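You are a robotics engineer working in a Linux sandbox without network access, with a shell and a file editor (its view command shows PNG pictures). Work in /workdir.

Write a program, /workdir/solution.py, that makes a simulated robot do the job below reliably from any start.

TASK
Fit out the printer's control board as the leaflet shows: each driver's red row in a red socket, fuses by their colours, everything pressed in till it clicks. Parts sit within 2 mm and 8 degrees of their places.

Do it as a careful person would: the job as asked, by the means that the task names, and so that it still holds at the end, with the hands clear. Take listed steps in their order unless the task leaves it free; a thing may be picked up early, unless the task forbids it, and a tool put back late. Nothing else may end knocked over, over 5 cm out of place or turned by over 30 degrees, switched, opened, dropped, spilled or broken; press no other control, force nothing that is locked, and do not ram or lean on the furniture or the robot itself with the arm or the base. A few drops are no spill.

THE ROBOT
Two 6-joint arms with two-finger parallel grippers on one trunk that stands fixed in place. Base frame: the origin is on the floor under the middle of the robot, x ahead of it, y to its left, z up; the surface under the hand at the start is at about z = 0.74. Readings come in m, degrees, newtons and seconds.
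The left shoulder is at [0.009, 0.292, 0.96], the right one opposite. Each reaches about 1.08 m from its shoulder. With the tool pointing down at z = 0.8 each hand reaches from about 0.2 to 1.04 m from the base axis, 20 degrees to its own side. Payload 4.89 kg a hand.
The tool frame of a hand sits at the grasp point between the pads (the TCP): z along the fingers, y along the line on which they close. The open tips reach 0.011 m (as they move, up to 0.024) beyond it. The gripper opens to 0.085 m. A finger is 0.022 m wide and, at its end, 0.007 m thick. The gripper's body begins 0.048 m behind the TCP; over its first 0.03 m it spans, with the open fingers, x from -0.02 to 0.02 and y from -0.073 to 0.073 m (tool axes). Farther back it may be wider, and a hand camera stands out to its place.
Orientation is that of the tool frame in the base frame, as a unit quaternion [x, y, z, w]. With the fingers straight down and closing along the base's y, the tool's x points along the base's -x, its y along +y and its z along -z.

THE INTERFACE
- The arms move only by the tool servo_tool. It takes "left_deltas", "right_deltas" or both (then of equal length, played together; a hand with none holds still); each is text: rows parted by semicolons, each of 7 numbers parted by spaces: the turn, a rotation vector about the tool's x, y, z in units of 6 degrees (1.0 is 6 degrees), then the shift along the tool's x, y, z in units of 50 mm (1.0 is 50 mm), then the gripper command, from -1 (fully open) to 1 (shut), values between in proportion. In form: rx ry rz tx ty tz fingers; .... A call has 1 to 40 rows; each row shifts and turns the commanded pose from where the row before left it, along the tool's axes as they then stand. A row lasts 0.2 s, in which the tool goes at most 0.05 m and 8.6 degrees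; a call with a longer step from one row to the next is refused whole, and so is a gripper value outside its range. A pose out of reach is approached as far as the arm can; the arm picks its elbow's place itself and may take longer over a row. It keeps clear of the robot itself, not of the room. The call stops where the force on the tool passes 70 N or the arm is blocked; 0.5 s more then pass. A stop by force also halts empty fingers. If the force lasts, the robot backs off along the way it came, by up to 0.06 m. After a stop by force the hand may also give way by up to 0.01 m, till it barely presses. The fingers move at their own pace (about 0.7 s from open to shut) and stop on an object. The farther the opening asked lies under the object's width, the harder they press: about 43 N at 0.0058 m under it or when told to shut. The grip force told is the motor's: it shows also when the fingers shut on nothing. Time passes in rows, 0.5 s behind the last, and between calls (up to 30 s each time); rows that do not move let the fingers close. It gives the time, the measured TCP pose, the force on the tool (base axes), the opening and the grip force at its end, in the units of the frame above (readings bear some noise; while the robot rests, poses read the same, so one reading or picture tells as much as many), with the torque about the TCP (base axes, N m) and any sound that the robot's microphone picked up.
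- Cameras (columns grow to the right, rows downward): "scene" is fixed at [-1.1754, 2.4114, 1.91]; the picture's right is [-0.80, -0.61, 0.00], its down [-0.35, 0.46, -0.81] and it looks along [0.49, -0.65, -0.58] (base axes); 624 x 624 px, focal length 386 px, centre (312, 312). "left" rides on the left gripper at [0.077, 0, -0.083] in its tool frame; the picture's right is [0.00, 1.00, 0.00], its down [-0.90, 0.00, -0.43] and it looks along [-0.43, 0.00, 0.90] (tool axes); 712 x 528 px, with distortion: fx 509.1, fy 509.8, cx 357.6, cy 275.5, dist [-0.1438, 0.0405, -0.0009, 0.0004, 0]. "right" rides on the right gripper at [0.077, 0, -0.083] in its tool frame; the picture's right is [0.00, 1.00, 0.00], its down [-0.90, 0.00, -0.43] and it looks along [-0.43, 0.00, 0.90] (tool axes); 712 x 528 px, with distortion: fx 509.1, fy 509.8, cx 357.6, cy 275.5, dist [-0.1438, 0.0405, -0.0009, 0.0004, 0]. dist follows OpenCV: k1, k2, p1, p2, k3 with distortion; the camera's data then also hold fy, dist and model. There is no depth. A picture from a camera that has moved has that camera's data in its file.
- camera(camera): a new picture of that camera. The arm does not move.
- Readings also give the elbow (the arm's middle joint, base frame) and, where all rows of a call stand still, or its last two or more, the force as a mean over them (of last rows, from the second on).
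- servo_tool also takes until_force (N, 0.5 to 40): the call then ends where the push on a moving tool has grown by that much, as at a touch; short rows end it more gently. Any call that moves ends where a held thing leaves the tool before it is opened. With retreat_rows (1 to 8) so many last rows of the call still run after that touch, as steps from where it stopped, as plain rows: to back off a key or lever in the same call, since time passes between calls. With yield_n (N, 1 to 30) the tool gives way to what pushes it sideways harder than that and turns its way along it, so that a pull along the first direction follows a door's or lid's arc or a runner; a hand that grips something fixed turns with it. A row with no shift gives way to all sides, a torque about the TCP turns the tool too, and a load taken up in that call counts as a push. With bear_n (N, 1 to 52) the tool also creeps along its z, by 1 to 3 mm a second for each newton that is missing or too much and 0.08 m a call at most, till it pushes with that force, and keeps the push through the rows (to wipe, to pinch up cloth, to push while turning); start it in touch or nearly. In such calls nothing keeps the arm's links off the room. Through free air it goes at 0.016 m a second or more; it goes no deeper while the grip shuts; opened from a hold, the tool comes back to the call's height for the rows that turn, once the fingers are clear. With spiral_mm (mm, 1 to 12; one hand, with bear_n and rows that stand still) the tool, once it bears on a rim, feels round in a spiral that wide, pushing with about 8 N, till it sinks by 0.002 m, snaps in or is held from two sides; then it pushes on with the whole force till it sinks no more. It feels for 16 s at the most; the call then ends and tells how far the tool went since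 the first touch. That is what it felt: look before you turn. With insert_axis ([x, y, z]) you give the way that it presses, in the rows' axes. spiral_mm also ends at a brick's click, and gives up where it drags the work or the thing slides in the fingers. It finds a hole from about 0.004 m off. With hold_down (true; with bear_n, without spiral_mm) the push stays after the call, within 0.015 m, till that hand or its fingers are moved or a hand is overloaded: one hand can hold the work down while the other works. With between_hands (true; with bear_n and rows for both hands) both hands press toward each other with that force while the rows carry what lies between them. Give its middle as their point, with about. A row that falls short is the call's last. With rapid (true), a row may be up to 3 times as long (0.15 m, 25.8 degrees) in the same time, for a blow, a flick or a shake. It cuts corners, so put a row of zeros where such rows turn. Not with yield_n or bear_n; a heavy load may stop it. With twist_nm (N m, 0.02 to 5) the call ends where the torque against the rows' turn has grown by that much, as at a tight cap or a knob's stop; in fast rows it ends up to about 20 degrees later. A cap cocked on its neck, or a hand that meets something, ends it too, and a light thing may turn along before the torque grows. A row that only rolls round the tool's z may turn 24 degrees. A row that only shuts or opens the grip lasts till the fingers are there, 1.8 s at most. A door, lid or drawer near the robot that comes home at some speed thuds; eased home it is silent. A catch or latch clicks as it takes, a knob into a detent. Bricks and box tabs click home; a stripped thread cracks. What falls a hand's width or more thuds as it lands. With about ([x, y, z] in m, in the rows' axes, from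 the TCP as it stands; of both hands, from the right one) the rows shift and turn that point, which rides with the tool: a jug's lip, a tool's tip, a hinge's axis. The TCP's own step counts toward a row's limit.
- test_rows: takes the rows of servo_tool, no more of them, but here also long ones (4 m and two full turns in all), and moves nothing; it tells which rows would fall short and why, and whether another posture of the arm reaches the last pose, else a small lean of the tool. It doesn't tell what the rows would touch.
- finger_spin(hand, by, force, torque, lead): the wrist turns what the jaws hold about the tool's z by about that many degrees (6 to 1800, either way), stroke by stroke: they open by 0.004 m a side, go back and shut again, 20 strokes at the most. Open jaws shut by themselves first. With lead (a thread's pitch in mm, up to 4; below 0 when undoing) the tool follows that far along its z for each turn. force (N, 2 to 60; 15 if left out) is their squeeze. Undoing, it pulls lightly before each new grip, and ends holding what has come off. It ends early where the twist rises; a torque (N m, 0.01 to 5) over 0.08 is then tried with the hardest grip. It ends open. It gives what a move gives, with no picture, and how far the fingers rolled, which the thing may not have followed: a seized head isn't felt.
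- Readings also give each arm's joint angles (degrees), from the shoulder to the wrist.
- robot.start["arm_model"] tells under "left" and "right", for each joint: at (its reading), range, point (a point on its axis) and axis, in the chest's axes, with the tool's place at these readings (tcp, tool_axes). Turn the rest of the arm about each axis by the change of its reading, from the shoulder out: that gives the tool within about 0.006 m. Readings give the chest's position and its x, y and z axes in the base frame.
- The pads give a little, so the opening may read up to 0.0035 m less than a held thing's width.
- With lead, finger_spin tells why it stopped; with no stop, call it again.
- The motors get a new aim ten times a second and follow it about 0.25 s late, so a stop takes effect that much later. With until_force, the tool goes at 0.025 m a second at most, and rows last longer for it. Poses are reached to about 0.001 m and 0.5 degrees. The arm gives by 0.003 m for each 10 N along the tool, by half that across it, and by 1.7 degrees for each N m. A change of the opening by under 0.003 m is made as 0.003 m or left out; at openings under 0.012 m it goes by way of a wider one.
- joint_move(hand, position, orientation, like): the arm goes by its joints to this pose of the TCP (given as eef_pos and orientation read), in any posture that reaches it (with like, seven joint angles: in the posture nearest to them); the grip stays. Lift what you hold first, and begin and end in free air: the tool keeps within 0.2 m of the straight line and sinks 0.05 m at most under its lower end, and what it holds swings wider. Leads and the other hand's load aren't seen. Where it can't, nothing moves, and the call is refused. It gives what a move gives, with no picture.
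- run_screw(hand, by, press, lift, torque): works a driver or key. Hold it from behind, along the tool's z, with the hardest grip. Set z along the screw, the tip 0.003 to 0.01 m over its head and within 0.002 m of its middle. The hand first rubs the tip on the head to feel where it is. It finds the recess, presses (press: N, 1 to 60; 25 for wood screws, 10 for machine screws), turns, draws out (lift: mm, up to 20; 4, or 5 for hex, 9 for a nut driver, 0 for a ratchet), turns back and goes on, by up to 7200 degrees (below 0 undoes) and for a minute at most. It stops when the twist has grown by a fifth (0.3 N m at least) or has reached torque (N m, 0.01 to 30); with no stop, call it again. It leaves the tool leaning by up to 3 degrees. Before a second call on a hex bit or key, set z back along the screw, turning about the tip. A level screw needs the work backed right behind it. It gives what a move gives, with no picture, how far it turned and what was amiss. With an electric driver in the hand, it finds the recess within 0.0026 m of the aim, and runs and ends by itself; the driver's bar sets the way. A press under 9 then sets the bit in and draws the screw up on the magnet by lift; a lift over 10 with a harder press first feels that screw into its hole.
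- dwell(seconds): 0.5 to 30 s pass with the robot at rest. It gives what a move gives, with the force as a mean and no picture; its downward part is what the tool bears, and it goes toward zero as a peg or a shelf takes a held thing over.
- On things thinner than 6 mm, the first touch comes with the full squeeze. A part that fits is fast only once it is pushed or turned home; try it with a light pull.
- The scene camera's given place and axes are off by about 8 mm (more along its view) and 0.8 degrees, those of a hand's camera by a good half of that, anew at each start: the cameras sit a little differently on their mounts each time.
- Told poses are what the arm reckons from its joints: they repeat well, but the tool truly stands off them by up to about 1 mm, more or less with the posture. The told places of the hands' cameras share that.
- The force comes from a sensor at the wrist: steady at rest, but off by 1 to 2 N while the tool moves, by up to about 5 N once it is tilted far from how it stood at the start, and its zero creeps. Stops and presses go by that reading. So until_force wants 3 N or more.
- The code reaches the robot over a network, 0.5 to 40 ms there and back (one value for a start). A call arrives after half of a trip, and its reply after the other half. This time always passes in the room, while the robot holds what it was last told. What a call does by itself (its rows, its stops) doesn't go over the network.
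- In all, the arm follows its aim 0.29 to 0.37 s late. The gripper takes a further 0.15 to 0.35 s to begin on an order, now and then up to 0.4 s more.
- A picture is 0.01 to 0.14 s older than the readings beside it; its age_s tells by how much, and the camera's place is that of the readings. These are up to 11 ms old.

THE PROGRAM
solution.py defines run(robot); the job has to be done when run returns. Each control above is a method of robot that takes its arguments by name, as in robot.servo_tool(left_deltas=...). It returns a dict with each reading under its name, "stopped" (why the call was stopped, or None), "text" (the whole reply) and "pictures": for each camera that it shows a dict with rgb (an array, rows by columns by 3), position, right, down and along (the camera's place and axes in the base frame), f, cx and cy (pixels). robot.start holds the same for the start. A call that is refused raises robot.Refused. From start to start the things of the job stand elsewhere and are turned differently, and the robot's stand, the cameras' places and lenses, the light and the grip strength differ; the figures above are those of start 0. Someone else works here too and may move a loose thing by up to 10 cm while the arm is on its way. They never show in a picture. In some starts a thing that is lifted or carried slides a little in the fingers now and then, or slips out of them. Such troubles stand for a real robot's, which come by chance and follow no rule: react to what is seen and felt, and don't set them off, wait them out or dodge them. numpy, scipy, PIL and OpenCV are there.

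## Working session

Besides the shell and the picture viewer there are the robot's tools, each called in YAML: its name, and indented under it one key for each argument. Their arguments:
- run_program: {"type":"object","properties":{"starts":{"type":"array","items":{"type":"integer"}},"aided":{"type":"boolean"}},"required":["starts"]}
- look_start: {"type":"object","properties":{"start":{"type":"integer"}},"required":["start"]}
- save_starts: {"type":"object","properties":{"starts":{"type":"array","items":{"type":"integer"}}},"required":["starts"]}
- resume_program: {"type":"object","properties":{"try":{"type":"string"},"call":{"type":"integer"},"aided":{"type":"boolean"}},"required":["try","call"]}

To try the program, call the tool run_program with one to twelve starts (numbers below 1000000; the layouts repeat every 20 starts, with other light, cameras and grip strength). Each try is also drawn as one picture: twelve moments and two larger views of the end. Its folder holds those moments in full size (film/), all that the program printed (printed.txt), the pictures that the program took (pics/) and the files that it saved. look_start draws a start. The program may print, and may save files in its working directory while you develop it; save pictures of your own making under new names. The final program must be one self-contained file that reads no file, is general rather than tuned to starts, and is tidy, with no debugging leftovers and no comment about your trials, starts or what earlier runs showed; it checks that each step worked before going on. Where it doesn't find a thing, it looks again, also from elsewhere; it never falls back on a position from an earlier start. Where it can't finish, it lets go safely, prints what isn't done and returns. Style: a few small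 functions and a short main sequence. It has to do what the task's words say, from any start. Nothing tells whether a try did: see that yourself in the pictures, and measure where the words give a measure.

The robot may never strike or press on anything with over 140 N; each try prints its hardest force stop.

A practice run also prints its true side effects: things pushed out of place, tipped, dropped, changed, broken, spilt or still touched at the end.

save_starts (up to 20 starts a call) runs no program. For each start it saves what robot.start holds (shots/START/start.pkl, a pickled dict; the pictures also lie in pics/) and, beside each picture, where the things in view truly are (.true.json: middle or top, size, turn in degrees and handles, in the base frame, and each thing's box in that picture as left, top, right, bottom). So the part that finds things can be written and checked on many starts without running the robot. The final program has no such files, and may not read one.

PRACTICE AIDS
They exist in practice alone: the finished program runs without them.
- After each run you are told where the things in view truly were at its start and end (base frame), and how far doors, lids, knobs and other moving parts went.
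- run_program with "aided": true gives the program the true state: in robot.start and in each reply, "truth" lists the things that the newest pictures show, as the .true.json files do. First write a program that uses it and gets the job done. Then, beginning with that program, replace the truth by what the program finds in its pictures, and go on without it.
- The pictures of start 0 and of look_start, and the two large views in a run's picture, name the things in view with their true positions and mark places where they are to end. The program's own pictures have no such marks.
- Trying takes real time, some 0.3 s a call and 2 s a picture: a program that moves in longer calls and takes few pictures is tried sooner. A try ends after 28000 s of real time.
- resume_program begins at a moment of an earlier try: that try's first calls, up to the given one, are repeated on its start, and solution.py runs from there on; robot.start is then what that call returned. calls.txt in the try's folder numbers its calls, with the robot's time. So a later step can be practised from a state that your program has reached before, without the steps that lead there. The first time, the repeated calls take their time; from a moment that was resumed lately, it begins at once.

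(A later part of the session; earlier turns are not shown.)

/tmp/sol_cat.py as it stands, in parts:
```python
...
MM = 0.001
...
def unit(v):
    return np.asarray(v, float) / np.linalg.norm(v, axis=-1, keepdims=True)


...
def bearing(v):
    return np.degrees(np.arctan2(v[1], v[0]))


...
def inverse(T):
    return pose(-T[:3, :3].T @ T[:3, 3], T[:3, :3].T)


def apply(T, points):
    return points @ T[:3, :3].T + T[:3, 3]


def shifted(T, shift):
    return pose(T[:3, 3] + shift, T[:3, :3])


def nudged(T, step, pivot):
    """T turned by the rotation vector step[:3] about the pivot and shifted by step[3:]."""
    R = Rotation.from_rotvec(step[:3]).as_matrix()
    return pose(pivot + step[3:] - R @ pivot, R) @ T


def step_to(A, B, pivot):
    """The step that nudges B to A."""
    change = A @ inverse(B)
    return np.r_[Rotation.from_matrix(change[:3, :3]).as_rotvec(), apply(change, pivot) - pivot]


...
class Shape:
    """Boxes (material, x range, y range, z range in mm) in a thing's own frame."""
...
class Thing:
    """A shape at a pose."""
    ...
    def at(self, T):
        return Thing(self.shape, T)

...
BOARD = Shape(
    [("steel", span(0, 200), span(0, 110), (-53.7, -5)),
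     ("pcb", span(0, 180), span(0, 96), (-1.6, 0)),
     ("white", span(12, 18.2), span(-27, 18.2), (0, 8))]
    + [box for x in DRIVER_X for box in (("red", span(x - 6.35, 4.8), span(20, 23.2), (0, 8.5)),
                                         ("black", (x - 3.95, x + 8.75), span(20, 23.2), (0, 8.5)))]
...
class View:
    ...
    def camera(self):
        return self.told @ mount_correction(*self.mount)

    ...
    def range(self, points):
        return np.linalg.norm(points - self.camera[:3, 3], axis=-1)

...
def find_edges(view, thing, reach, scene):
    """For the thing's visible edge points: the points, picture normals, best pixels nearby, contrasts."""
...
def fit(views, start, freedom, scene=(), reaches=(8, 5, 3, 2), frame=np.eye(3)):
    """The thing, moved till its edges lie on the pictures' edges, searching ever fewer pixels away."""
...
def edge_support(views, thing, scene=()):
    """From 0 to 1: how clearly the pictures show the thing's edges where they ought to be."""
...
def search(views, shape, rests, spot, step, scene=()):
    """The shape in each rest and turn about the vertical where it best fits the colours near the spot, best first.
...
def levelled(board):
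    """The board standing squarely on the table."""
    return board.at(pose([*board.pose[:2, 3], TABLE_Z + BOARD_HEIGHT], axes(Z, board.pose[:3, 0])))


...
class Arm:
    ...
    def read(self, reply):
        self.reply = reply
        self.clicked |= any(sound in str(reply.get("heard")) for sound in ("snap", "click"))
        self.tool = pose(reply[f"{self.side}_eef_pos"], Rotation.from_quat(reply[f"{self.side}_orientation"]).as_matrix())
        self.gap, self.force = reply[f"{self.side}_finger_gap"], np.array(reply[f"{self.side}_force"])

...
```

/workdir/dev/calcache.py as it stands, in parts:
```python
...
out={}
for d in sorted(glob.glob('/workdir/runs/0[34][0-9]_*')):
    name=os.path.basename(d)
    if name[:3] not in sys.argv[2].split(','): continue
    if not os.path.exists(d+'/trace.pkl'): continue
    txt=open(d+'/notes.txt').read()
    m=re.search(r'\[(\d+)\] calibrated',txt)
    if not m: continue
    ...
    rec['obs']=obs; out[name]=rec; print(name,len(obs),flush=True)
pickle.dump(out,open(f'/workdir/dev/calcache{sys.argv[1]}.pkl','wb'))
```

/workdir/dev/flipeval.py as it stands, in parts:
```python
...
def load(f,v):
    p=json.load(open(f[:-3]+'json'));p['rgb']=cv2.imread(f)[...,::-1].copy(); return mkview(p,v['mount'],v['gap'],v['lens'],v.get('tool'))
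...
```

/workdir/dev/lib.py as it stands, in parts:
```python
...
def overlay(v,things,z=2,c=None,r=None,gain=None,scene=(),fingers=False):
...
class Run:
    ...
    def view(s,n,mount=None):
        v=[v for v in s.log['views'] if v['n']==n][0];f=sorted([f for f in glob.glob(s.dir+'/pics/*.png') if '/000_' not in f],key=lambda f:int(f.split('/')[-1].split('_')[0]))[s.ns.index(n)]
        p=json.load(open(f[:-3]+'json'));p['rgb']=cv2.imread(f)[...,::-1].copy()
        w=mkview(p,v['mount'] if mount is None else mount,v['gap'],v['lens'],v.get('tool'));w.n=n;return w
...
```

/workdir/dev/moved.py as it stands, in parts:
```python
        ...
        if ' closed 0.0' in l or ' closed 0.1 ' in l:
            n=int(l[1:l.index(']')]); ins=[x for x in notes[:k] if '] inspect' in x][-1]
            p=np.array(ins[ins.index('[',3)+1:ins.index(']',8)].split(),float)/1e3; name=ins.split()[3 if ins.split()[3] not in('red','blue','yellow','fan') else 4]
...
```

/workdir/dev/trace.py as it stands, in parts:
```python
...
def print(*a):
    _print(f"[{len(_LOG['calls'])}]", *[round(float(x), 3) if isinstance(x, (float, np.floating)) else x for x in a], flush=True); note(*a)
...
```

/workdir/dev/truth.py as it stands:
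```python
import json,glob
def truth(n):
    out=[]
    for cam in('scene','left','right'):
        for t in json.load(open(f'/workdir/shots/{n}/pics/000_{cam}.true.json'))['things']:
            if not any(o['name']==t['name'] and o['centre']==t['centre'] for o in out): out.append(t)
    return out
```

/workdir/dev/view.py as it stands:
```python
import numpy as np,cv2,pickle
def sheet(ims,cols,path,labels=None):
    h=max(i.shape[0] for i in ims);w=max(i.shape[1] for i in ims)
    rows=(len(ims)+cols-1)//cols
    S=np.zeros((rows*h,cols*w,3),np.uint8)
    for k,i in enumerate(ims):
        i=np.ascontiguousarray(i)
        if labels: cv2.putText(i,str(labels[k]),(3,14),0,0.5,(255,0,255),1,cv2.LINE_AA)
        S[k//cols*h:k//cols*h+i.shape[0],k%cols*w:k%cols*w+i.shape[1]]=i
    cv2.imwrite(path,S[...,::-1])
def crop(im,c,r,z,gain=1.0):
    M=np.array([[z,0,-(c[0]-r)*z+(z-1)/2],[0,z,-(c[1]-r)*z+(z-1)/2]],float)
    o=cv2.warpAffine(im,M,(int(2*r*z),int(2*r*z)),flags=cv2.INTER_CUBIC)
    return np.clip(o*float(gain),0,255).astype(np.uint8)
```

```bash
cd /workdir && cat > dev/caleval.py <<'E'
exec(open('/workdir/dev/lib.py').read())
D={**pickle.load(open('/workdir/dev/calcachea.pkl','rb')),**pickle.load(open('/workdir/dev/calcacheb.pkl','rb'))}
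def cam(rec,tool,m): return tool@rec['lens']@nudged(np.eye(4),np.array(m),np.zeros(3))
def errs(rec,m):
    out=[]
    for tool,p,c,nm in rec['obs']:
        C=cam(rec,tool,m); r=C[:3,:3]@p; z=(rec['lens'] is None) or c[2]
        q=C[:3,3]+r*(c[2]-C[2,3])/r[2]; out.append((q-c)[:2]*1e3)
    return np.array(out)
def finger_terms(rec,m):
    L=rec['lens']@nudged(np.eye(4),np.array(m),np.zeros(3)); o=[]
    for T,mid,_ in rec['fingers']:
        c=apply(T,mid); o.append((apply(L,c)[1]*1e3,np.degrees((L[:3,:3]@unit(np.cross(c,T[:3,1])))[1])))
    return np.array(o)
def calib(rec,key='free',srot=0.15,syaw=0.1,spos=0.7,prot=0.5,ppos=4,fy=0.1,fr=0.1,sz=None,full=False):
    B0=levelled(Thing(BOARD,rec['tools'][-1]@rec['lens']@rec[key][-1])).pose
    def misses(x):
        m=np.r_[np.radians(x[:3]),x[3:6]*MM]; B=nudged(B0,np.r_[0,0,np.radians(x[6]),x[7:9]*MM,0],B0[:3,3])
        e=[step_to(cam(rec,t,m)@s,B,B[:3,3])/np.r_[np.radians([srot,srot,syaw]),np.array([spos,spos,sz or spos])*MM] for t,s in zip(rec['tools'],rec[key])]
        return np.r_[np.ravel(e),x[:3]/prot,x[3:6]/ppos,np.median(finger_terms(rec,m),0)/(fy,fr)]
    x=least_squares(misses,np.zeros(9)).x
    m=np.r_[np.radians(x[:3]),x[3:6]*MM]
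    return (m,bearing(B0[:3,0])+x[6],misses(x)) if full else m
def rms(e): return np.sqrt(np.mean(np.minimum((e**2).sum(1),100)))
if __name__=='__main__':
    for name,rec in D.items():
        m,yaw,res=calib(rec,full=True); f=finger_terms(rec,rec['used'])
        print(name,'used',np.degrees(rec['used'][:3]),rec['used'][3:]*1e3,'%.1f'%rms(errs(rec,rec['used'])),'| new',np.degrees(m[:3]),m[3:]*1e3,'%.1f'%rms(errs(rec,m)),'dyaw %.1f'%((yaw-rec['unit']['yaw']+180)%360-180),'roll',f[:,1])
E
python3 dev/caleval.py
```

```text
035_start13 used [-0.44  0.13  0.11] [ 3.12 -0.87 -0.26] 1.1 | new [-0.41  0.33  0.03] [-0.54 -0.59 -0.65] 2.8 dyaw -0.6 roll [-0.14 -0.06 -0.11 -0.23]
035_start15 used [-0.13 -0.48 -0.35] [ 1.23 -1.35 -5.43] 0.7 | new [-0.36 -0.5   0.21] [ 1.36 -2.4  -5.64] 2.0 dyaw -0.8 roll [ 1.   -0.54  0.91  0.89]
035_start16 used [-0.57  0.14 -0.08] [ 9.72 -0.05 -0.93] 1.1 | new [-0.7   0.69 -0.52] [-1.37 -0.81 -1.16] 8.5 dyaw 0.3 roll [-0.48 -2.02 -1.06 -0.95]
039_start20 used [ 0.26 -0.17  0.91] [-3.82  2.12  0.86] 0.8 | new [-0.13 -0.35  0.42] [-0.38  0.39  0.45] 2.3 dyaw 0.4 roll [-0.75 -0.69 -0.23 -0.24]
039_start22 used [-0.38  0.25 -0.27] [ 3.7  -0.54  2.71] 1.4 | new [-0.41  0.45 -0.5 ] [-0.15 -0.67  2.56] 2.5 dyaw -0.1 roll [-0.3  -0.31 -0.26 -0.29]
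039_start27 used [-0.02 -0.06  0.16] [-0.48 -0.76  0.06] 1.0 | new [-0.14  0.06  0.12] [-0.62 -1.18 -0.28] 1.1 dyaw -0.3 roll [-0.04  0.03 -0.03 -0.03]
039_start29 used [-0.07  0.19  0.13] [ 1.84 -1.53 -8.3 ] 1.2 | new [0.02 0.35 0.56] [-0.27 -1.13 -8.67] 2.6 dyaw -0.2 roll [-0.15  0.72  0.5   0.65]
039_start36 used [ 0.07 -0.34  1.05] [-0.43  3.82 -0.24] 2.6 | new [ 0.3   0.31 -1.95] [-2.77  5.03 -0.53] 5.1 dyaw 1.8 roll [-3.56 -2.57 -3.52 -3.59]
039_start38 used [-0.06 -0.28  0.16] [-1.51 -1.3  -3.71] 0.6 | new [-0.18 -0.28 -0.16] [-1.81 -1.87 -3.88] 0.9 dyaw 0.1 roll [-0.51  0.79 -0.95 -0.39]
040_start41 used [ 0.41 -0.09 -0.3 ] [ 2.55 -3.45  2.25] 0.9 | new [ 0.25  0.1  -0.45] [ 0.17 -4.24  1.84] 1.6 dyaw 0.7 roll [ 0.06  0.03 -2.65 -0.4 ]
040_start43 used [-0.03  0.3   0.47] [ 4.71 -2.83  0.55] 2.0 | new [-0.15  0.69  0.06] [-0.91 -3.33  0.09] 4.5 dyaw -0.5 roll [ 0.48  0.71 -1.44 -1.34]
040_start44 used [-0.24  0.03 -0.19] [-1.39 -6.81 -7.69] 1.3 | new [ 0.18  0.07 -1.21] [-1.58 -4.63 -7.79] 2.5 dyaw 1.3 roll [-1.75 -1.14 -0.02 -1.3 ]
040_start45 used [0.05 0.32 0.25] [-3.21 -2.06  2.73] 1.1 | new [-0.04 -0.16  1.97] [ 1.06 -2.5   2.16] 4.3 dyaw -1.3 roll [ 3.45 -0.36  3.79  0.93]
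040_start46 used [-0.7  -0.19 -0.34] [ 0.42 -3.01 -6.34] 1.6 | new [-0.7  -0.33  0.95] [ 1.84 -2.93 -6.54] 3.2 dyaw -1.0 roll [0.19 0.22 3.18 3.16]
040_start48 used [-0.24 -0.04 -0.02] [ 5.11 -2.42  6.24] 1.9 | new [-0.25  0.34 -0.35] [-0.8  -2.51  6.  ] 4.5 dyaw 0.2 roll [ 0.05 -2.88 -0.54 -0.29]
040_start50 used [ 0.12 -0.   -0.17] [1.17 0.73 0.74] 1.0 | new [ 0.08  0.05 -0.07] [1.19 0.61 0.37] 1.2 dyaw -0.3 roll [0.05 0.05 0.05 0.93]
040_start51 used [ 0.02 -0.23  0.7 ] [ 3.11 -2.73  1.81] 1.4 | new [ 0.04 -0.06 -0.73] [ 0.61 -2.77  1.35] 3.4 dyaw 0.9 roll [-1.12 -1.48 -3.36 -1.84]
042_start52 used [ 0.25 -0.26 -0.04] [-0.61 -0.06  8.5 ] 1.7 | new [ 0.17 -0.39  0.56] [ 2.69 -0.23  8.04] 4.3 dyaw -0.6 roll [-0.39  1.42  1.21  0.59]
042_start53 used [-0.52  0.38 -0.89] [ 0.26 -1.05  1.9 ] 1.7 | new [-0.58  0.14 -0.36] [ 0.94 -1.27  1.28] 0.9 dyaw -0.5 roll [0.49 0.53 0.47 0.62]
042_start54 used [ 0.04 -0.02 -0.25] [-3.49 -0.73  2.23] 1.2 | new [ 0.04 -0.69 -0.4 ] [-0.88  1.52 -0.22] 3.0 dyaw 0.8 roll [ 0.13  2.19 -0.29 -0.29]
042_start55 used [ 0.11  0.05 -0.92] [ 1.6  -4.   -6.11] 3.0 | new [-0.01  0.07  0.62] [ 0.36 -4.37 -6.21] 3.7 dyaw -0.7 roll [1.76 2.63 1.85 0.96]
042_start57 used [-0.07 -0.03  0.41] [ 0.3   0.61 -4.35] 0.8 | new [-0.21 -0.    0.26] [ 0.21 -0.03 -4.87] 0.8 dyaw 0.1 roll [-0.14 -0.03  0.05  0.87]
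042_start59 used [-0.46  0.15 -0.07] [4.88 0.99 4.2 ] 0.9 | new [-0.38  0.4  -0.41] [0.49 1.51 4.07] 3.8 dyaw 0.4 roll [ 0.03 -1.77 -1.24  0.15]
042_start60 used [ 0.1  -0.42  0.43] [-1.62 -4.15  6.5 ] 1.5 | new [ 0.09 -0.81  1.13] [ 2.14 -1.78  2.82] 4.9 dyaw -1.0 roll [0.1  1.59 2.05 0.99]
042_start62 used [-0.3   0.05  0.02] [-1.85  1.86 -1.88] 1.1 | new [-0.28 -0.18  0.53] [-0.55  1.87 -2.19] 0.9 dyaw -0.1 roll [-0.72  1.47  1.49 -0.56]
042_start66 used [ 0.08 -0.14  0.69] [ 0.68  6.36 -7.85] 1.4 | new [-0.07 -0.04  0.1 ] [ 0.27  5.67 -8.11] 0.8 dyaw 0.1 roll [-1.03 -1.54 -0.03  0.22]
042_start67 used [-0.28 -0.53  0.05] [ 0.55 -6.08 -7.02] 1.1 | new [-0.23 -0.5  -1.05] [ 1.45 -2.9  -4.44] 4.5 dyaw 0.4 roll [-1.5  -1.33 -1.43 -1.36]
043_start54 used [ 0.11 -0.18  0.19] [-2.89 -0.2   2.28] 0.9 | new [ 0.39 -0.31  0.14] [-1.04  1.23  1.84] 1.6 dyaw 0.3 roll [-0.89 -0.66  1.05  0.6 ]
043_start56 used [ 0.34  0.61 -0.55] [1.48 1.94 3.36] 1.0 | new [0.29 0.74 0.06] [-0.23  1.59  2.65] 1.4 dyaw -0.2 roll [0.76 0.81 0.2  0.83]
043_start58 used [-0.44 -0.06  0.05] [ 1.52 -1.75 -1.23] 0.9 | new [-0.58 -0.18 -0.32] [ 1.56 -2.35 -1.59] 1.3 dyaw 0.1 roll [ 0.48 -0.14 -0.99 -0.86]
043_start61 used [0.2  0.22 0.48] [ 0.48  6.47 -0.3 ] 0.7 | new [0.37 0.27 0.4 ] [ 0.5   7.19 -0.88] 1.1 dyaw 0.6 roll [-0.01 -0.03  0.35 -0.85]
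043_start63 used [-0.02  0.16  0.06] [-2.06  1.81 -0.06] 0.8 | new [-0.09  0.08  0.1 ] [-1.8   1.7  -0.49] 1.0 dyaw -0.4 roll [ 0.1  -0.95  0.    0.04]
043_start64 used [-0.39  0.55 -0.26] [-0.1   1.57 -2.43] 1.2 | new [-0.35  0.55 -0.69] [-0.88  1.79 -2.79] 1.7 dyaw 0.9 roll [ 1.12  0.07 -1.13 -1.14]
043_start65 used [ 0.18 -0.11  0.1 ] [1.63 2.41 4.35] 1.5 | new [ 0.26 -0.03  0.1 ] [0.53 2.84 4.02] 1.6 dyaw -0.5 roll [ 0.34 -0.22 -0.24  0.38]
043_start68 used [ 0.12 -0.02  0.92] [-2.25  3.27 -2.75] 2.2 | new [-0.01 -0.44  1.82] [ 1.56  2.9  -3.55] 4.1 dyaw -0.9 roll [-2.61  2.82  0.63  2.34]
043_start69 used [-0.16 -0.08 -0.45] [-1.91  4.09 -2.42] 1.5 | new [-0.19 -0.72  2.04] [ 2.85  3.9  -2.52] 5.6 dyaw -1.7 roll [3.25 3.45 3.35 3.31]
043_start74 used [ 0.16  0.81 -1.39] [-0.1  -0.34 -4.26] 4.2 | new [ 0.28  0.36 -0.46] [ 0.7   0.08 -4.56] 2.3 dyaw 1.0 roll [ 0.31  1.37  0.6  -0.28]
```

```bash
cd /workdir && cat > dev/calfingers.py <<'E'
exec(open('/workdir/dev/lib.py').read())
import re
fn=f'/workdir/dev/calcache{sys.argv[1]}.pkl'; D=pickle.load(open(fn,'rb'))
for name,rec in D.items():
    R=Run(name); nc=int(re.search(r'\[(\d+)\] calibrated',open(R.dir+'/notes.txt').read()).group(1))
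    rec['ns']=[v['n'] for v in R.log['views'] if v['n']<=nc and any(np.allclose(v['tool'],t) for t in rec['tools'])][-4:]
    fingers=[]
    for n in rec['ns']:
        v=R.view(n,rec['used'])
        tips,bare=Thing(Shape(v.fingers.shape.boxes[::4]),v.tool),copy(v)
        bare.fingers=tips.at(shifted(v.tool,Z))
        seen=fit([bare],tips,(0.1,0.1,1,1.5,2,1.5),reaches=(14,10,6,3,2),frame=v.tool[:3,:3])
        fingers.append((inverse(v.camera)@seen.pose,tips.shape.middle,edge_support([bare],seen)))
    rec['fingers']=fingers
pickle.dump(D,open(fn,'wb'))
E
(OMP_NUM_THREADS=1 python3 dev/calfingers.py a &) ; OMP_NUM_THREADS=1 python3 dev/calfingers.py b; sleep 5; python3 dev/caleval.py | cut -c1-12,18-200; grep -n "def hand_shape" -A32 src/20_models.py
```

```text
035_start13 [-0.44  0.13  0.11] [ 3.12 -0.87 -0.26] 1.1 | new [-0.41  0.14 -0.13] [ 3.02 -0.56 -0.77] 1.2 dyaw -0.4 roll [-0.18 -0.18 -0.19 -0.09]
035_start15 [-0.13 -0.48 -0.35] [ 1.23 -1.35 -5.43] 0.7 | new [-0.37 -0.51 -0.48] [ 1.28 -2.41 -5.67] 0.8 dyaw -0.1 roll [-0.08 -1.05 -0.06 -0.06]
035_start16 [-0.57  0.14 -0.08] [ 9.72 -0.05 -0.93] 1.1 | new [-0.69  0.16 -0.27] [ 9.52 -0.63 -1.16] 1.2 dyaw 0.1 roll [-0.15 -0.14 -0.15 -0.85]
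039_start20 [ 0.26 -0.17  0.91] [-3.82  2.12  0.86] 0.8 | new [-0.13 -0.23  0.84] [-3.64  0.39  0.56] 1.0 dyaw 0.1 roll [ 0.65 -0.86 -0.47  0.68]
039_start22 [-0.38  0.25 -0.27] [ 3.7  -0.54  2.71] 1.4 | new [-0.41  0.27 -0.43] [ 3.55 -0.62  2.45] 1.2 dyaw -0.2 roll [-0.05 -0.76  0.    0.77]
039_start27 [-0.02 -0.06  0.16] [-0.48 -0.76  0.06] 1.0 | new [-0.14  0.06  0.13] [-0.63 -1.18 -0.28] 1.1 dyaw -0.3 roll [-0.01  0.03 -0.4  -0.02]
039_start29 [-0.07  0.19  0.13] [ 1.84 -1.53 -8.3 ] 1.2 | new [ 0.02  0.3  -0.05] [ 1.46 -1.14 -8.7 ] 1.1 dyaw 0.4 roll [-0.17 -0.18 -0.19 -0.16]
039_start36 [ 0.07 -0.34  1.05] [-0.43  3.82 -0.24] 2.6 | new [0.31 0.02 0.04] [-1.67  4.86 -0.53] 0.9 dyaw -0.0 roll [-0.88 -1.01  0.02 -0.89]
039_start38 [-0.06 -0.28  0.16] [-1.51 -1.3  -3.71] 0.6 | new [-0.18 -0.28  0.28] [-1.51 -1.84 -3.87] 0.8 dyaw -0.2 roll [ 0.44  0.79 -0.88 -0.14]
040_start41 [ 0.41 -0.09 -0.3 ] [ 2.55 -3.45  2.25] 0.9 | new [ 0.25 -0.08 -0.12] [ 2.67 -4.22  1.82] 0.9 dyaw 0.3 roll [0.27 0.19 0.37 0.29]
040_start43 [-0.03  0.3   0.47] [ 4.71 -2.83  0.55] 2.0 | new [-0.15  0.44 -0.09] [ 4.2  -3.28 -0.01] 1.4 dyaw -0.4 roll [-0.44 -0.41 -0.43  0.68]
040_start44 [-0.24  0.03 -0.19] [-1.39 -6.81 -7.69] 1.3 | new [ 0.18  0.1  -0.49] [-1.56 -4.59 -7.79] 1.2 dyaw 0.6 roll [-0.06  0.7  -0.42 -0.74]
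040_start45 [0.05 0.32 0.25] [-3.21 -2.06  2.73] 1.1 | new [-0.04  0.23  0.31] [-3.05 -2.58  2.23] 1.2 dyaw 0.2 roll [ 0.17 -0.07 -0.06 -0.04]
040_start46 [-0.7  -0.19 -0.34] [ 0.42 -3.01 -6.34] 1.6 | new [-0.7  -0.31 -0.33] [ 0.66 -2.97 -6.49] 2.0 dyaw 0.1 roll [ 0.13 -0.35  1.3  -0.72]
040_start48 [-0.24 -0.04 -0.02] [ 5.11 -2.42  6.24] 1.9 | new [-0.25  0.07 -0.28] [ 4.82 -2.42  5.88] 1.3 dyaw 0.1 roll [-0.54 -0.51  0.49  0.43]
040_start50 [ 0.12 -0.   -0.17] [1.17 0.73 0.74] 1.0 | new [ 0.08  0.05 -0.06] [1.23 0.61 0.36] 1.2 dyaw -0.3 roll [0.05 0.09 0.04 0.9 ]
040_start51 [ 0.02 -0.23  0.7 ] [ 3.11 -2.73  1.81] 1.4 | new [ 0.05 -0.11  0.19] [ 2.54 -2.65  1.33] 1.0 dyaw 0.1 roll [ 0.74 -0.33 -0.33 -0.34]
042_start52 [ 0.25 -0.26 -0.04] [-0.61 -0.06  8.5 ] 1.7 | new [ 0.17 -0.25  0.08] [-0.62 -0.3   8.15] 1.8 dyaw -0.2 roll [0.08 0.09 0.08 0.03]
042_start53 [-0.52  0.38 -0.89] [ 0.26 -1.05  1.9 ] 1.7 | new [-0.58  0.14 -0.37] [ 0.94 -1.27  1.28] 0.9 dyaw -0.5 roll [-0.42  0.53  0.46  0.59]
042_start54 [ 0.04 -0.02 -0.25] [-3.49 -0.73  2.23] 1.2 | new [ 0.04 -0.65 -0.11] [-2.65  1.51 -0.17] 3.8 dyaw 0.6 roll [0.42 0.23 0.24 0.24]
042_start55 [ 0.11  0.05 -0.92] [ 1.6  -4.   -6.11] 3.0 | new [-0.01 -0.03 -0.19] [ 1.94 -4.38 -6.15] 2.6 dyaw 0.0 roll [0.74 1.65 0.75 0.74]
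042_start57 [-0.07 -0.03  0.41] [ 0.3   0.61 -4.35] 0.8 | new [-0.21 -0.    0.18] [ 0.09 -0.04 -4.87] 0.9 dyaw 0.2 roll [-0.14 -0.95 -0.07  0.82]
042_start59 [-0.46  0.15 -0.07] [4.88 0.99 4.2 ] 0.9 | new [-0.37  0.23  0.01] [4.75 1.61 4.17] 0.8 dyaw -0.0 roll [ 0.18  0.14 -0.69  0.76]
042_start60 [ 0.1  -0.42  0.43] [-1.62 -4.15  6.5 ] 1.5 | new [ 0.09 -0.55  0.59] [-1.49 -1.9   3.05] 4.0 dyaw -0.5 roll [0.1  0.49 0.52 0.48]
042_start62 [-0.3   0.05  0.02] [-1.85  1.86 -1.88] 1.1 | new [-0.28 -0.   -0.3 ] [-1.97  1.86 -2.11] 1.8 dyaw 0.6 roll [-0.7  -0.7  -0.65  1.21]
042_start66 [ 0.08 -0.14  0.69] [ 0.68  6.36 -7.85] 1.4 | new [-0.07 -0.09  0.41] [ 0.43  5.66 -8.11] 0.9 dyaw -0.1 roll [-0.32 -1.46  0.09  0.64]
042_start67 [-0.28 -0.53  0.05] [ 0.55 -6.08 -7.02] 1.1 | new [-0.22 -0.52 -0.26] [ 0.23 -2.97 -4.27] 3.7 dyaw -0.3 roll [-0.22 -0.23 -0.23 -0.24]
043_start54 [ 0.11 -0.18  0.19] [-2.89 -0.2   2.28] 0.9 | new [ 0.39 -0.2   0.08] [-3.    1.19  1.96] 1.0 dyaw 0.4 roll [-0.12 -0.16 -0.47 -0.13]
043_start56 [ 0.34  0.61 -0.55] [1.48 1.94 3.36] 1.0 | new [ 0.29  0.75 -0.67] [1.14 1.63 2.7 ] 1.4 dyaw 0.5 roll [ 0.25 -0.57  1.27 -0.69]
043_start58 [-0.44 -0.06  0.05] [ 1.52 -1.75 -1.23] 0.9 | new [-0.58 -0.13  0.  ] [ 1.63 -2.34 -1.59] 0.8 dyaw -0.2 roll [ 0.49 -0.13 -0.11 -0.04]
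043_start61 [0.2  0.22 0.48] [ 0.48  6.47 -0.3 ] 0.7 | new [0.37 0.27 0.43] [ 0.35  7.19 -0.87] 1.0 dyaw 0.6 roll [ 0.01  0.02  0.65 -0.1 ]
043_start63 [-0.02  0.16  0.06] [-2.06  1.81 -0.06] 0.8 | new [-0.09  0.1   0.05] [-1.92  1.71 -0.48] 1.1 dyaw -0.3 roll [-0.07 -0.95 -0.04  0.04]
043_start64 [-0.39  0.55 -0.26] [-0.1   1.57 -2.43] 1.2 | new [-0.35  0.53 -0.34] [-0.21  1.8  -2.8 ] 1.2 dyaw 0.6 roll [-0.11  0.05 -0.5   0.96]
043_start65 [ 0.18 -0.11  0.1 ] [1.63 2.41 4.35] 1.5 | new [ 0.26 -0.04 -0.09] [1.42 2.85 4.01] 1.1 dyaw -0.3 roll [-0.11 -0.16 -0.16 -0.2 ]
043_start68 [ 0.12 -0.02  0.92] [-2.25  3.27 -2.75] 2.2 | new [-0.01 -0.05  0.55] [-2.36  2.93 -3.39] 2.0 dyaw 0.3 roll [ 0.35 -0.6  -0.33 -0.4 ]
043_start69 [-0.16 -0.08 -0.45] [-1.91  4.09 -2.42] 1.5 | new [-0.19 -0.17 -0.14] [-1.59  3.91 -2.48] 1.0 dyaw 0.3 roll [0.29 0.24 0.18 0.24]
043_start74 [ 0.16  0.81 -1.39] [-0.1  -0.34 -4.26] 4.2 | new [ 0.28  0.33 -0.41] [ 1.49  0.09 -4.48] 2.0 dyaw 0.9 roll [0.52 0.52 0.52 0.59]
124:def hand_shape(half):
125-    """The gripper and its camera in the tool's frame, with the jaws half mm from the middle."""
126-    tip = fingertip(2 * half * MM) / MM
127-    links = (22, 7.5, 0, 20), (22, 13, 20, 38), (27, 27, 36, 50), (39, 36, 50, 75)
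128-    fingers = [("black", span(0, width), (side * half, side * (half + thickness)), (tip - back, tip - front))
129-               for side in (-1, 1) for width, thickness, front, back in links]
130-    return Shape(fingers + [("black", span(0, 44), span(0, 2 * max(54, half + 36)), (-90, -48)),
131-                            ("black", span(0, 82), span(0, 84), (-200, -88)),
132-                            ("black", (-58, -27), span(0, 50), (-115, -71)),
133-                            ("black", (61, 101), span(0, 50), (-114, -73)),
134-                            ("black", (37, 101), span(0, 50), (-130, -110))])
135-
136-
137-def hand_at(tool, gap):
138-    return Thing(hand_shape(round(gap / MM * 2) / 4), tool)
139-
140-
```

```bash
cd /workdir && cat > /tmp/t.py <<'E'
exec(open('/workdir/dev/caleval.py').read().split("if __name__")[0])
for name in ('042_start54','042_start60','042_start67','042_start55','043_start74','043_start68'):
    rec=D[name]; m,yaw,res=calib(rec,full=True); print(name,rec['ns']); print(res[:24].reshape(4,6)*np.array([.15,.15,.1,.7,.7,.7]),res[24:])
ims=[]
for name in ('043_start74','042_start62'):
    rec=D[name]; R=Run(name); v=R.view(rec['ns'][0],rec['used'])
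    tips=Thing(Shape(v.fingers.shape.boxes[::4]),v.camera@rec['fingers'][0][0]); v.fingers=tips
    im=overlay(v,[],2,gain=330,fingers=True); ims.append(np.hstack([im[700:1000,100:450],im[700:1000,-450:-100]]))
cv2.imwrite('/workdir/v/fing.png',np.vstack(ims)[...,::-1])
E
python3 /tmp/t.py
```

```text
042_start54 [21, 24, 27, 30]
[[  0.18  -0.21   0.13  12.98 -13.46   1.03]
 [  0.58  -0.29  -0.26  -5.04   4.46   3.07]
 [ -0.15  -0.15   0.24  -3.99   5.61   1.24]
 [ -0.05  -0.35  -0.1   -3.95   3.39   3.06]] [ 0.07 -1.3  -0.23 -0.66  0.38 -0.04 -3.81  3.02]
042_start60 [16, 19, 22, 25]
[[  0.23  -0.13  -0.12   0.3    5.61   3.75]
 [  0.05   0.14  -0.05   1.59   5.87   3.99]
 [  0.09  -0.57   0.19  -2.7  -17.9    1.5 ]
 [ -0.01   0.09  -0.03   0.82   6.42   4.15]] [ 0.17 -1.11  1.17 -0.37 -0.47  0.76 -1.75  3.84]
042_start67 [16, 19, 22, 25]
[[ -0.01  -0.44  -0.08   4.28   6.13  -0.41]
 [ -0.18  -0.32   0.03   1.66   6.64  -3.79]
 [  0.15   0.13   0.07  -5.62 -18.88  -0.82]
 [ -0.16  -0.41  -0.02  -0.31   6.11  -3.73]] [-0.45 -1.04 -0.52  0.06 -0.74 -1.07 -0.89  0.55]
042_start55 [13, 16, 19, 23]
[[-0.13 -0.56 -0.04  0.01 -0.14 -0.13]
 [-0.07  0.13  0.01  0.95  0.33 -0.26]
 [-0.07 -0.41  0.1  -0.38 -0.17 -0.16]
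 [-0.   -0.56 -0.07 -0.58 -0.01 -0.55]] [-0.03 -0.07 -0.38  0.48 -1.1  -1.54 -0.2   0.8 ]
043_start74 [25, 29, 32, 35]
[[ 0.07  0.11  0.02 -0.43 -0.05  0.25]
 [ 0.25 -0.11 -0.12  0.33 -0.29 -0.61]
 [ 0.2  -0.15  0.15  0.31 -0.07  0.02]
 [-0.14  0.52 -0.04 -0.22  0.42 -0.41]] [ 0.56  0.66 -0.82  0.37  0.02 -1.12  0.02 -2.73]
043_start68 [13, 16, 19, 22]
[[ 0.03 -0.38  0.03 -0.25 -0.31 -0.23]
 [-0.16 -0.06 -0.17 -0.19 -0.51 -0.3 ]
 [-0.11  0.33  0.03  0.55  0.01 -0.46]
 [-0.1  -0.04  0.12 -0.12  0.8   0.04]] [-0.02 -0.09  1.1  -0.59  0.73 -0.85  0.33  0.02]
```

View /workdir/v/fing.png

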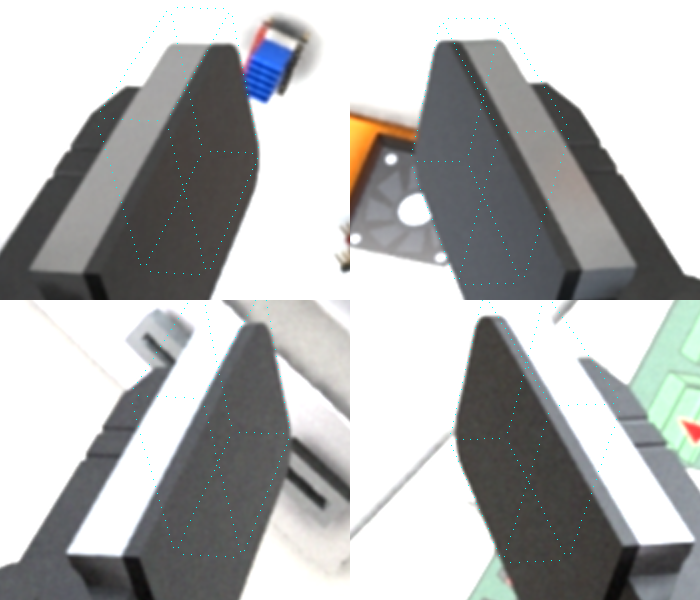

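```bash
cd /workdir && for r in 042_start54 042_start60 042_start67; do grep -E "board \[|calibrated" runs/$r/notes.txt | awk -F'[][]' '$2<=32' | cut -c1-140; echo; done
```

```text
[3] board [718.82 559.7  789.24] -41.485 [    0.63 24322.08     0.41 10124.61]
[13] board [719.6  557.33 788.67] -41.384 [    0.63 26804.75     0.26 16464.5 ]
[16] board [719.1  551.09 787.69] -41.512 [    0.64 35167.5      0.4  23043.41]
[21] board [735.57 532.69 787.82] -41.676 [    0.49 23652.29     0.44 16493.05]
[24] board [714.61 551.69 788.69] -41.534 [    0.67 22716.25     0.23 10972.33]
[27] board [713.31 556.27 787.98] -41.581 [    0.64 30423.68     0.36 17665.5 ]
[30] board [713.2  555.63 788.85] -41.483 [    0.62 26056.73     0.31 13462.36]
[30] calibrated [716.84 554.38 786.34] -41.268 [ 0.04 -0.02 -0.25] [-3.49 -0.73  2.23] [0.63 0.65 0.61 0.62]

[3] board [ 869.32 -172.63  788.62] -93.943 [    0.63 19980.54     0.42  7780.17]
[13] board [ 878.81 -179.58  793.21] -93.914 [    0.68 13841.15     0.18  6790.81]
[16] board [ 872.25 -173.65  793.83] -93.792 [    0.64 33516.17     0.32 19684.97]
[19] board [ 797.56 -298.08  781.72] -149.35 [   0.18 1983.95    0.13 1197.68]
[19] board [ 871.43 -176.61  794.11] -93.708 [    0.71 21726.79     0.26  6964.44]
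[22] board [ 866.02 -199.49  789.78] -93.947 [    0.46 22774.99     0.42 15843.95]
[25] board [ 872.31 -179.38  794.06] -93.726 [    0.6  29580.65     0.18 19068.96]
[25] calibrated [ 874.6  -176.66  786.34] -94.319 [ 0.1  -0.42  0.43] [-1.62 -4.15  6.5 ] [0.67 0.7  0.41 0.6 ]

[3] board [ 849.48 -171.8   782.15] 75.538 [    0.59 22327.04     0.38  9765.01]
[13] board [ 854.09 -174.62  780.03] 75.607 [    0.6  21096.51     0.25 10208.6 ]
[16] board [ 855.12 -165.88  784.37] 75.83 [    0.61 32247.13     0.34 18587.15]
[19] board [ 847.5  -169.93  778.05] 75.279 [    0.63 30810.14     0.19 16356.94]
[22] board [ 839.29 -191.55  783.41] 75.881 [    0.45 16707.38     0.33 13256.89]
[25] board [ 846.57 -171.95  777.82] 75.354 [    0.66 31863.09     0.22 17549.67]
[25] calibrated [ 849.77 -170.88  786.34] 75.455 [-0.28 -0.53  0.05] [ 0.55 -6.08 -7.02] [0.6  0.62 0.42 0.65]
```

```bash
cd /workdir && cat > dev/calmore.py <<'E'
exec(open('/workdir/dev/lib.py').read())
import re
fn=f'/workdir/dev/calcache{sys.argv[1]}.pkl'; D=pickle.load(open(fn,'rb'))
for name,rec in D.items():
    R=Run(name); nc=rec['ns'][-1]
    w=[n for n in R.log['notes'] if n[1]=='watch'][0]; board=Thing(BOARD,w[2][0][2])
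    rec['all']=[]
    for n in rec['ns']+w[3]['ns']:
        v=R.view(n,rec['used'])
        b=fit([v],board,(0.3,0.3,2,3,3,3),reaches=(8,5,3,2)); f=fit([v],b,(2,2,2,3,3,3),reaches=(3,2,2))
        rec['all'].append(dict(n=n,tool=v.tool,free=inverse(v.camera)@f.pose,support=edge_support([v],f),edges=find_edges(v,f,2,()),matrix=v.matrix,dist=v.dist))
    print(name,[round(a['support'],2) for a in rec['all']],flush=True)
pickle.dump(D,open(fn,'wb'))
E
(OMP_NUM_THREADS=1 python3 dev/calmore.py a > /tmp/a.txt &) ; OMP_NUM_THREADS=1 python3 dev/calmore.py b > /tmp/b.txt; sleep 3; cat /tmp/a.txt /tmp/b.txt | sed 's/np.float64//g' | tr -d '()' | awk '{m=1; for(i=2;i<=NF;i++){x=$i; gsub(/[][,]/,"",x); if(x<m)m=x}; if(m<0.52)print}'
```

```text
043_start68 [0.65, 0.5, 0.62, 0.64, 0.59, 0.61, 0.6]
```

```bash
cd /workdir && cat > dev/caleval2.py <<'E'
exec(open('/workdir/dev/caleval.py').read().split("if __name__")[0])
def calib2(rec,use=range(7),srot=0.3,syaw=0.1,spos=0.6,sz=0.6,prot=0.5,ppos=4,fy=0.1,fr=100,full=False):
    A=[rec['all'][i] for i in use]
    B0=levelled(Thing(BOARD,A[-1]['tool']@rec['lens']@A[-1]['free'])).pose
    def misses(x):
        m=np.r_[np.radians(x[:3]),x[3:6]*MM]; B=nudged(B0,np.r_[0,0,np.radians(x[6]),x[7:9]*MM,0],B0[:3,3])
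        e=[step_to(cam(rec,a['tool'],m)@a['free'],B,B[:3,3])/np.r_[np.radians([srot,srot,syaw]),np.array([spos,spos,sz])*MM] for a in A]
        return np.r_[np.ravel(e),x[:3]/prot,x[3:6]/ppos,np.median(finger_terms(rec,m),0)/(fy,fr)]
    x=least_squares(misses,np.zeros(9)).x
    m=np.r_[np.radians(x[:3]),x[3:6]*MM]
    return (m,bearing(B0[:3,0])+x[6],misses(x)) if full else m
def ev(tag,f):
    r=np.array([rms(errs(rec,f(rec))) for rec in D.values()]); print(f'{tag:34s} mean {r.mean():.2f} sorted top',np.sort(r)[::-1][:7])
if __name__=='__main__':
    ev('used',lambda rec:rec['used'])
    ev('4 views',lambda rec:calib2(rec,range(4)))
    ev('4 views +finger roll .4',lambda rec:calib2(rec,range(4),fr=.4))
    ev('7 views',lambda rec:calib2(rec))
    ev('7 views +roll',lambda rec:calib2(rec,fr=.4))
    ev('7 views srot .6',lambda rec:calib2(rec,srot=.6))
    ev('7 views srot .15',lambda rec:calib2(rec,srot=.15))
    ev('7 views prot .3',lambda rec:calib2(rec,prot=.3))
    ev('7 views no fingers',lambda rec:calib2(rec,fy=100))
    ev('oracle',lambda rec:(lambda x:np.r_[np.radians(x[:3]),x[3:]*MM])(least_squares(lambda x:np.r_[errs(rec,np.r_[np.radians(x[:3]),x[3:]*MM]).ravel(),x[:3]/.5,x[3:]/4],np.zeros(6)).x))
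E
python3 dev/caleval2.py
```

```text
used                               mean 1.38 sorted top [4.24 2.98 2.59 2.21 1.96 1.87 1.69]
4 views                            mean 1.11 sorted top [2.66 2.07 1.83 1.64 1.23 1.22 1.2 ]
4 views +finger roll .4            mean 1.12 sorted top [2.63 2.07 1.78 1.63 1.27 1.23 1.22]
7 views                            mean 1.06 sorted top [2.58 2.14 1.77 1.6  1.4  1.27 1.22]
7 views +roll                      mean 1.07 sorted top [2.58 2.14 1.75 1.6  1.37 1.25 1.24]
7 views srot .6                    mean 1.06 sorted top [2.53 2.2  1.74 1.48 1.41 1.36 1.26]
7 views srot .15                   mean 1.10 sorted top [2.61 2.06 1.83 1.75 1.4  1.38 1.32]
7 views prot .3                    mean 1.07 sorted top [2.58 2.13 1.69 1.62 1.39 1.29 1.26]
7 views no fingers                 mean 1.07 sorted top [2.63 2.16 1.76 1.6  1.33 1.28 1.22]
oracle                             mean 0.61 sorted top [1.82 0.94 0.77 0.74 0.72 0.69 0.68]
```

```bash
cd /workdir && cat > /tmp/t.py <<'E'
exec(open('/workdir/dev/caleval2.py').read().split("if __name__")[0])
r=[]
for name,rec in D.items():
    m,yaw,res=calib2(rec,range(4),full=True); e=np.abs(res[:24].reshape(4,6)); r.append(e.max(0))
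print(np.sort(np.array(r),0)[-4:])
import re,os
for d in sorted(glob.glob('/workdir/runs/0[34][0-9]_*')):
    if not os.path.exists(d+'/trace.pkl') or os.path.basename(d)[:3] not in ('029','031','034','035','039','040','042','043') or 'start74' in d: continue
    L=open(d+'/notes.txt').read().splitlines(); R=None
    for i,l in enumerate(L):
        if '] inspect' in l and 'None' not in l:
            raw=L[i-1] if ' raw ' in L[i-1] else None
            low=float(re.search(r'low (\S+)',l).group(1))
            if abs(low)>0.05:
                R=R or Run(os.path.basename(d)); n=int(l[1:l.index(']')]); c=np.array(re.search(r'\[([^\]]+)\] tilt',l).group(1).split(),float)
                t=min([t for k in (n-1,n-2) for t in R.calls[k][2].get('truth',[])],key=lambda t:np.linalg.norm(np.array(t['centre'])*1e3-c))
                print(os.path.basename(d),n,l.split()[2],l.split()[3],'raw',raw and raw.split()[2],raw and raw.split()[-1],'| tilt',re.search(r'tilt (\S+)',l).group(1),'low',low,'err',c-np.array(t['centre'])*1e3,t['tilt'],t['centre'][2])
E
python3 /tmp/t.py; sed -n '/^RACK/,/^FLAT_RACK/p' src/20_models.py; sed -n 110,166p src/10_geom.py
```

```text
RACK_Y = (-58, 0, 58)
RACK, FLAT_RACK = (Shape([("steel", span(0, 43.5), span(0, 167.6), (-1, plate))]
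                         + [("grey", span(0, 12), span(y, 26), (0, 11)) for y in RACK_Y]) for plate in (2.5, 0))


@dataclass(frozen=True)
class Seat:
    """Where a part belongs on the board, how deep it goes in, and the shift that sets it on the rim instead, in mm."""
    part: Part
    place: tuple
    depth: float
    rim: tuple


# In the leaflet's order.
SEATS = ([Seat(DRIVER, (x, 20, 8.5), 6, (0, 5, 0)) for x in DRIVER_X]
         + [Seat(fuse, (x, -25, 9), 6.5, (0, 4.6, 0)) for fuse, x in zip(FUSES, FUSE_X)]
         + [Seat(RELAY, (12, -27, 8), 7.9, (3.3, 0, 0))]
         + [Seat(PLUG, (x, -32.15, 1), 8, (0, -4.2, 0)) for x in PLUG_X]
         + [Seat(FAN_MOUNT, (0, 20, 33), 6, (5.5, 0, 0))])


def fingertip(gap):
    """How far the fingertips reach beyond the TCP: they swing on links as the jaws close."""
    return np.sqrt(0.05715 ** 2 - (gap / 2 - 0.0051) ** 2) - 0.0328


@cache
def hand_shape(half):
    """The gripper and its camera in the tool's frame, with the jaws half mm from the middle."""
    tip = fingertip(2 * half * MM) / MM
    links = (22, 7.5, 0, 20), (22, 13, 20, 38), (27, 27, 36, 50), (39, 36, 50, 75)
    fingers = [("black", span(0, width), (side * half, side * (half + thickness)), (tip - back, tip - front))
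               for side in (-1, 1) for width, thickness, front, back in links]
    return Shape(fingers + [("black", span(0, 44), span(0, 2 * max(54, half + 36)), (-90, -48)),
                            ("black", span(0, 82), span(0, 84), (-200, -88)),
                            ("black", (-58, -27), span(0, 50), (-115, -71)),
                            ("black", (61, 101), span(0, 50), (-114, -73)),
                            ("black", (37, 101), span(0, 50), (-130, -110))])


def hand_at(tool, gap):
    return Thing(hand_shape(round(gap / MM * 2) / 4), tool)


    pose: np.ndarray

    def at(self, T):
        return Thing(self.shape, T)

    def on(self, lines):
        """The thing with its middle where the lines (point, direction) cross. On a single line it keeps its height."""
        across = [(np.eye(3) - np.outer(way, way), point - self.middle) for point, way in lines]
        shift = np.linalg.solve(sum(A for A, _ in across) + 1e-4 * np.outer(Z, Z), sum(A @ gap for A, gap in across))
        return self.at(shifted(self.pose, shift))

    @property
    def middle(self):
        return apply(self.pose, self.shape.middle)

    @property
    def reversed(self):
        return self.at(self.pose @ pose(rotation=turn(Z, 180)))

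    @property
    def corners(self):
        return apply(self.pose, self.shape.corners)

    def cast(self, origin, rays):
        """Distance, material (0 for a miss) and face axis of each ray's first hit."""
        shape, towards = self.shape, self.middle - origin
        hits = np.zeros((3, len(rays)))
        hits[0] = np.inf
        close = towards @ towards - (rays @ towards) ** 2 < shape.radius ** 2
        start = apply(inverse(self.pose), origin)
        slope = (1 / (rays[close] @ self.pose[:3, :3] + 1e-12)).T.astype(np.float32)[:, None]
        a, b = ((side - start).T.astype(np.float32)[..., None] * slope for side in (shape.low, shape.high))
        entries = np.minimum(a, b)
        near, far = entries.max(0), np.maximum(a, b).min(0)
        near[(near > far) | (far < 0)] = np.inf
        box, ray = near.argmin(0), np.arange(near.shape[1])
        hits[:, close] = near[box, ray], shape.material[box] * np.isfinite(near[box, ray]), entries[:, box, ray].argmax(0)
        return hits

    @cached_property
    def points(self):
        return np.r_[self.corners, apply(self.pose, self.shape.outline[0])]

    def clearance(self, points, most):
        """The distance to the nearest of the points, or most if that is less."""
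        shape, local = self.shape, apply(inverse(self.pose), points)
        local = local[(np.abs(local - shape.middle) < shape.size / 2 + most).all(1), None]
        return np.linalg.norm(np.maximum(np.maximum(shape.low - local, local - shape.high), 0), axis=2).min(initial=most)

    def room(self, others, most):
        """The distance to the nearest of the other things, or most if that is less."""
        reaches = [(other, other.shape.radius + most) for other in others]
        near = [other for other, reach in reaches if self.clearance(other.middle[None], reach) < reach]
        pairs = [pair for other in near for pair in ((self, other), (other, self))]
        return min((a.clearance(b.points, most) for a, b in pairs), default=most)

Traceback (most recent call last):
  File "/tmp/t.py", line 1, in <module>
    exec(open('/workdir/dev/caleval2.py').read().split("if __name__")[0])
    ~~~~^^^^^^^^^^^^^^^^^^^^^^^^^^^^^^^^^^^^^^^^^^^^^^^^^^^^^^^^^^^^^^^^^
  File "<string>", line 1
    exec(open('/workdir/dev/caleval.py').read().split("
                                                      ^
SyntaxError: unterminated string literal (detected at line 1)
```

```bash
cd /workdir && sed -i "s/.split(\"if __name__\")\[0\]/.split('if __'+'name__')[0]/" dev/caleval2.py /tmp/t.py && python3 /tmp/t.py
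```

```text
[[1.65 3.7  1.12 1.26 1.07 1.48]
 [1.72 3.71 1.19 1.27 1.08 1.53]
 [1.82 4.19 1.24 1.29 1.16 2.01]
 [1.9  4.31 1.29 1.46 1.55 2.37]]Traceback (most recent call last):
  File "/tmp/t.py", line 13, in <module>
    low=float(re.search(r'low (\S+)',l).group(1))
ValueError: could not convert string to float: 'fuse'
```

```bash
cd /workdir && sed -i "s/r'low (\\\\S+)'/r' low (\\\\S+)'/" /tmp/t.py && python3 /tmp/t.py | tail -n +5
```

```text
031_start3 423 0.996 red raw None None | tilt 86.8 low 3.7 err [0.93 0.12 0.4 ] 87 0.751
035_start15 870 0.9 relay raw 0.9 2.5 | tilt 90.2 low 2.5 err [ 0.11 -0.46 -0.65] 93 0.751
035_start15 973 0.972 relay raw None None | tilt 0.1 low -0.6 err [ 0.56 -0.67 -0.65] 0 0.756
039_start36 188 0.768 driver raw 0.668 0.0 | tilt 2.1 low 0.2 err [-1.36 -0.37  1.15] 0 0.751
039_start36 275 0.796 driver raw 0.696 0.5 | tilt 1.7 low 0.4 err [-1.46  0.14  1.19] 0 0.751
039_start36 830 0.792 plug raw 0.655 0.5 | tilt 1.1 low 0.4 err [-1.42  0.48  0.61] 0 0.751
042_start55 960 0.792 plug raw 0.68 0.0 | tilt 0.5 low -0.1 err [1.53 1.84 0.02] 0 0.751
042_start57 624 0.981 relay raw None None | tilt 88.6 low -0.9 err [-0.5  -0.01 -0.32] 90 0.748
```

```bash
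cd /workdir && grep -E "refit|aligned" runs/043_start74/notes.txt | awk -F'[][]' '$2>400 && $2<530'; cat > /tmp/t.py <<'E'
exec(open('/workdir/dev/lib.py').read())
R=Run('043_start74')
n=[n for n in R.log['notes'] if n[1]=='strays' and n[0]==479][0]; print(n[3])
ims=[]
for a,b in zip(n[3]['ns'],n[3]['earlier']):
    va,vb=R.view(a),R.view(b); print(step_to(va.tool,vb.tool,va.tool[:3,3])*[57,57,57,1e3,1e3,1e3])
    ims.append(np.hstack([cv2.resize(v.raw,None,fx=.5,fy=.5,interpolation=cv2.INTER_AREA) for v in (vb,va)]))
cv2.imwrite('/workdir/v/t.png',np.vstack(ims[:2])[...,::-1])
E
python3 /tmp/t.py
```

```text
[417] refit [-0.81  1.08 -0.28] 0.403
[417] aligned 0.599
[451] refit [-1.67  0.81  0.34] 0.388
[451] aligned 0.48
[479] refit [1.73 0.26 0.15] 0.387
[479] aligned 0.447
[498] refit [-0.3  -0.12 -0.05] 0.46
[498] aligned 0.486
[525] refit [-0.75  0.35  0.39] 0.404
[525] aligned 0.593
{'ns': [473, 476, 479], 'earlier': [411, 414, 417]}
[-0.11 -0.34  0.2  -0.8   0.5   0.29]
[-0.03 -0.43  0.09 -1.4   0.2   0.39]
[ 0.12 -0.17 -0.17 -1.    1.1   0.2 ]
```

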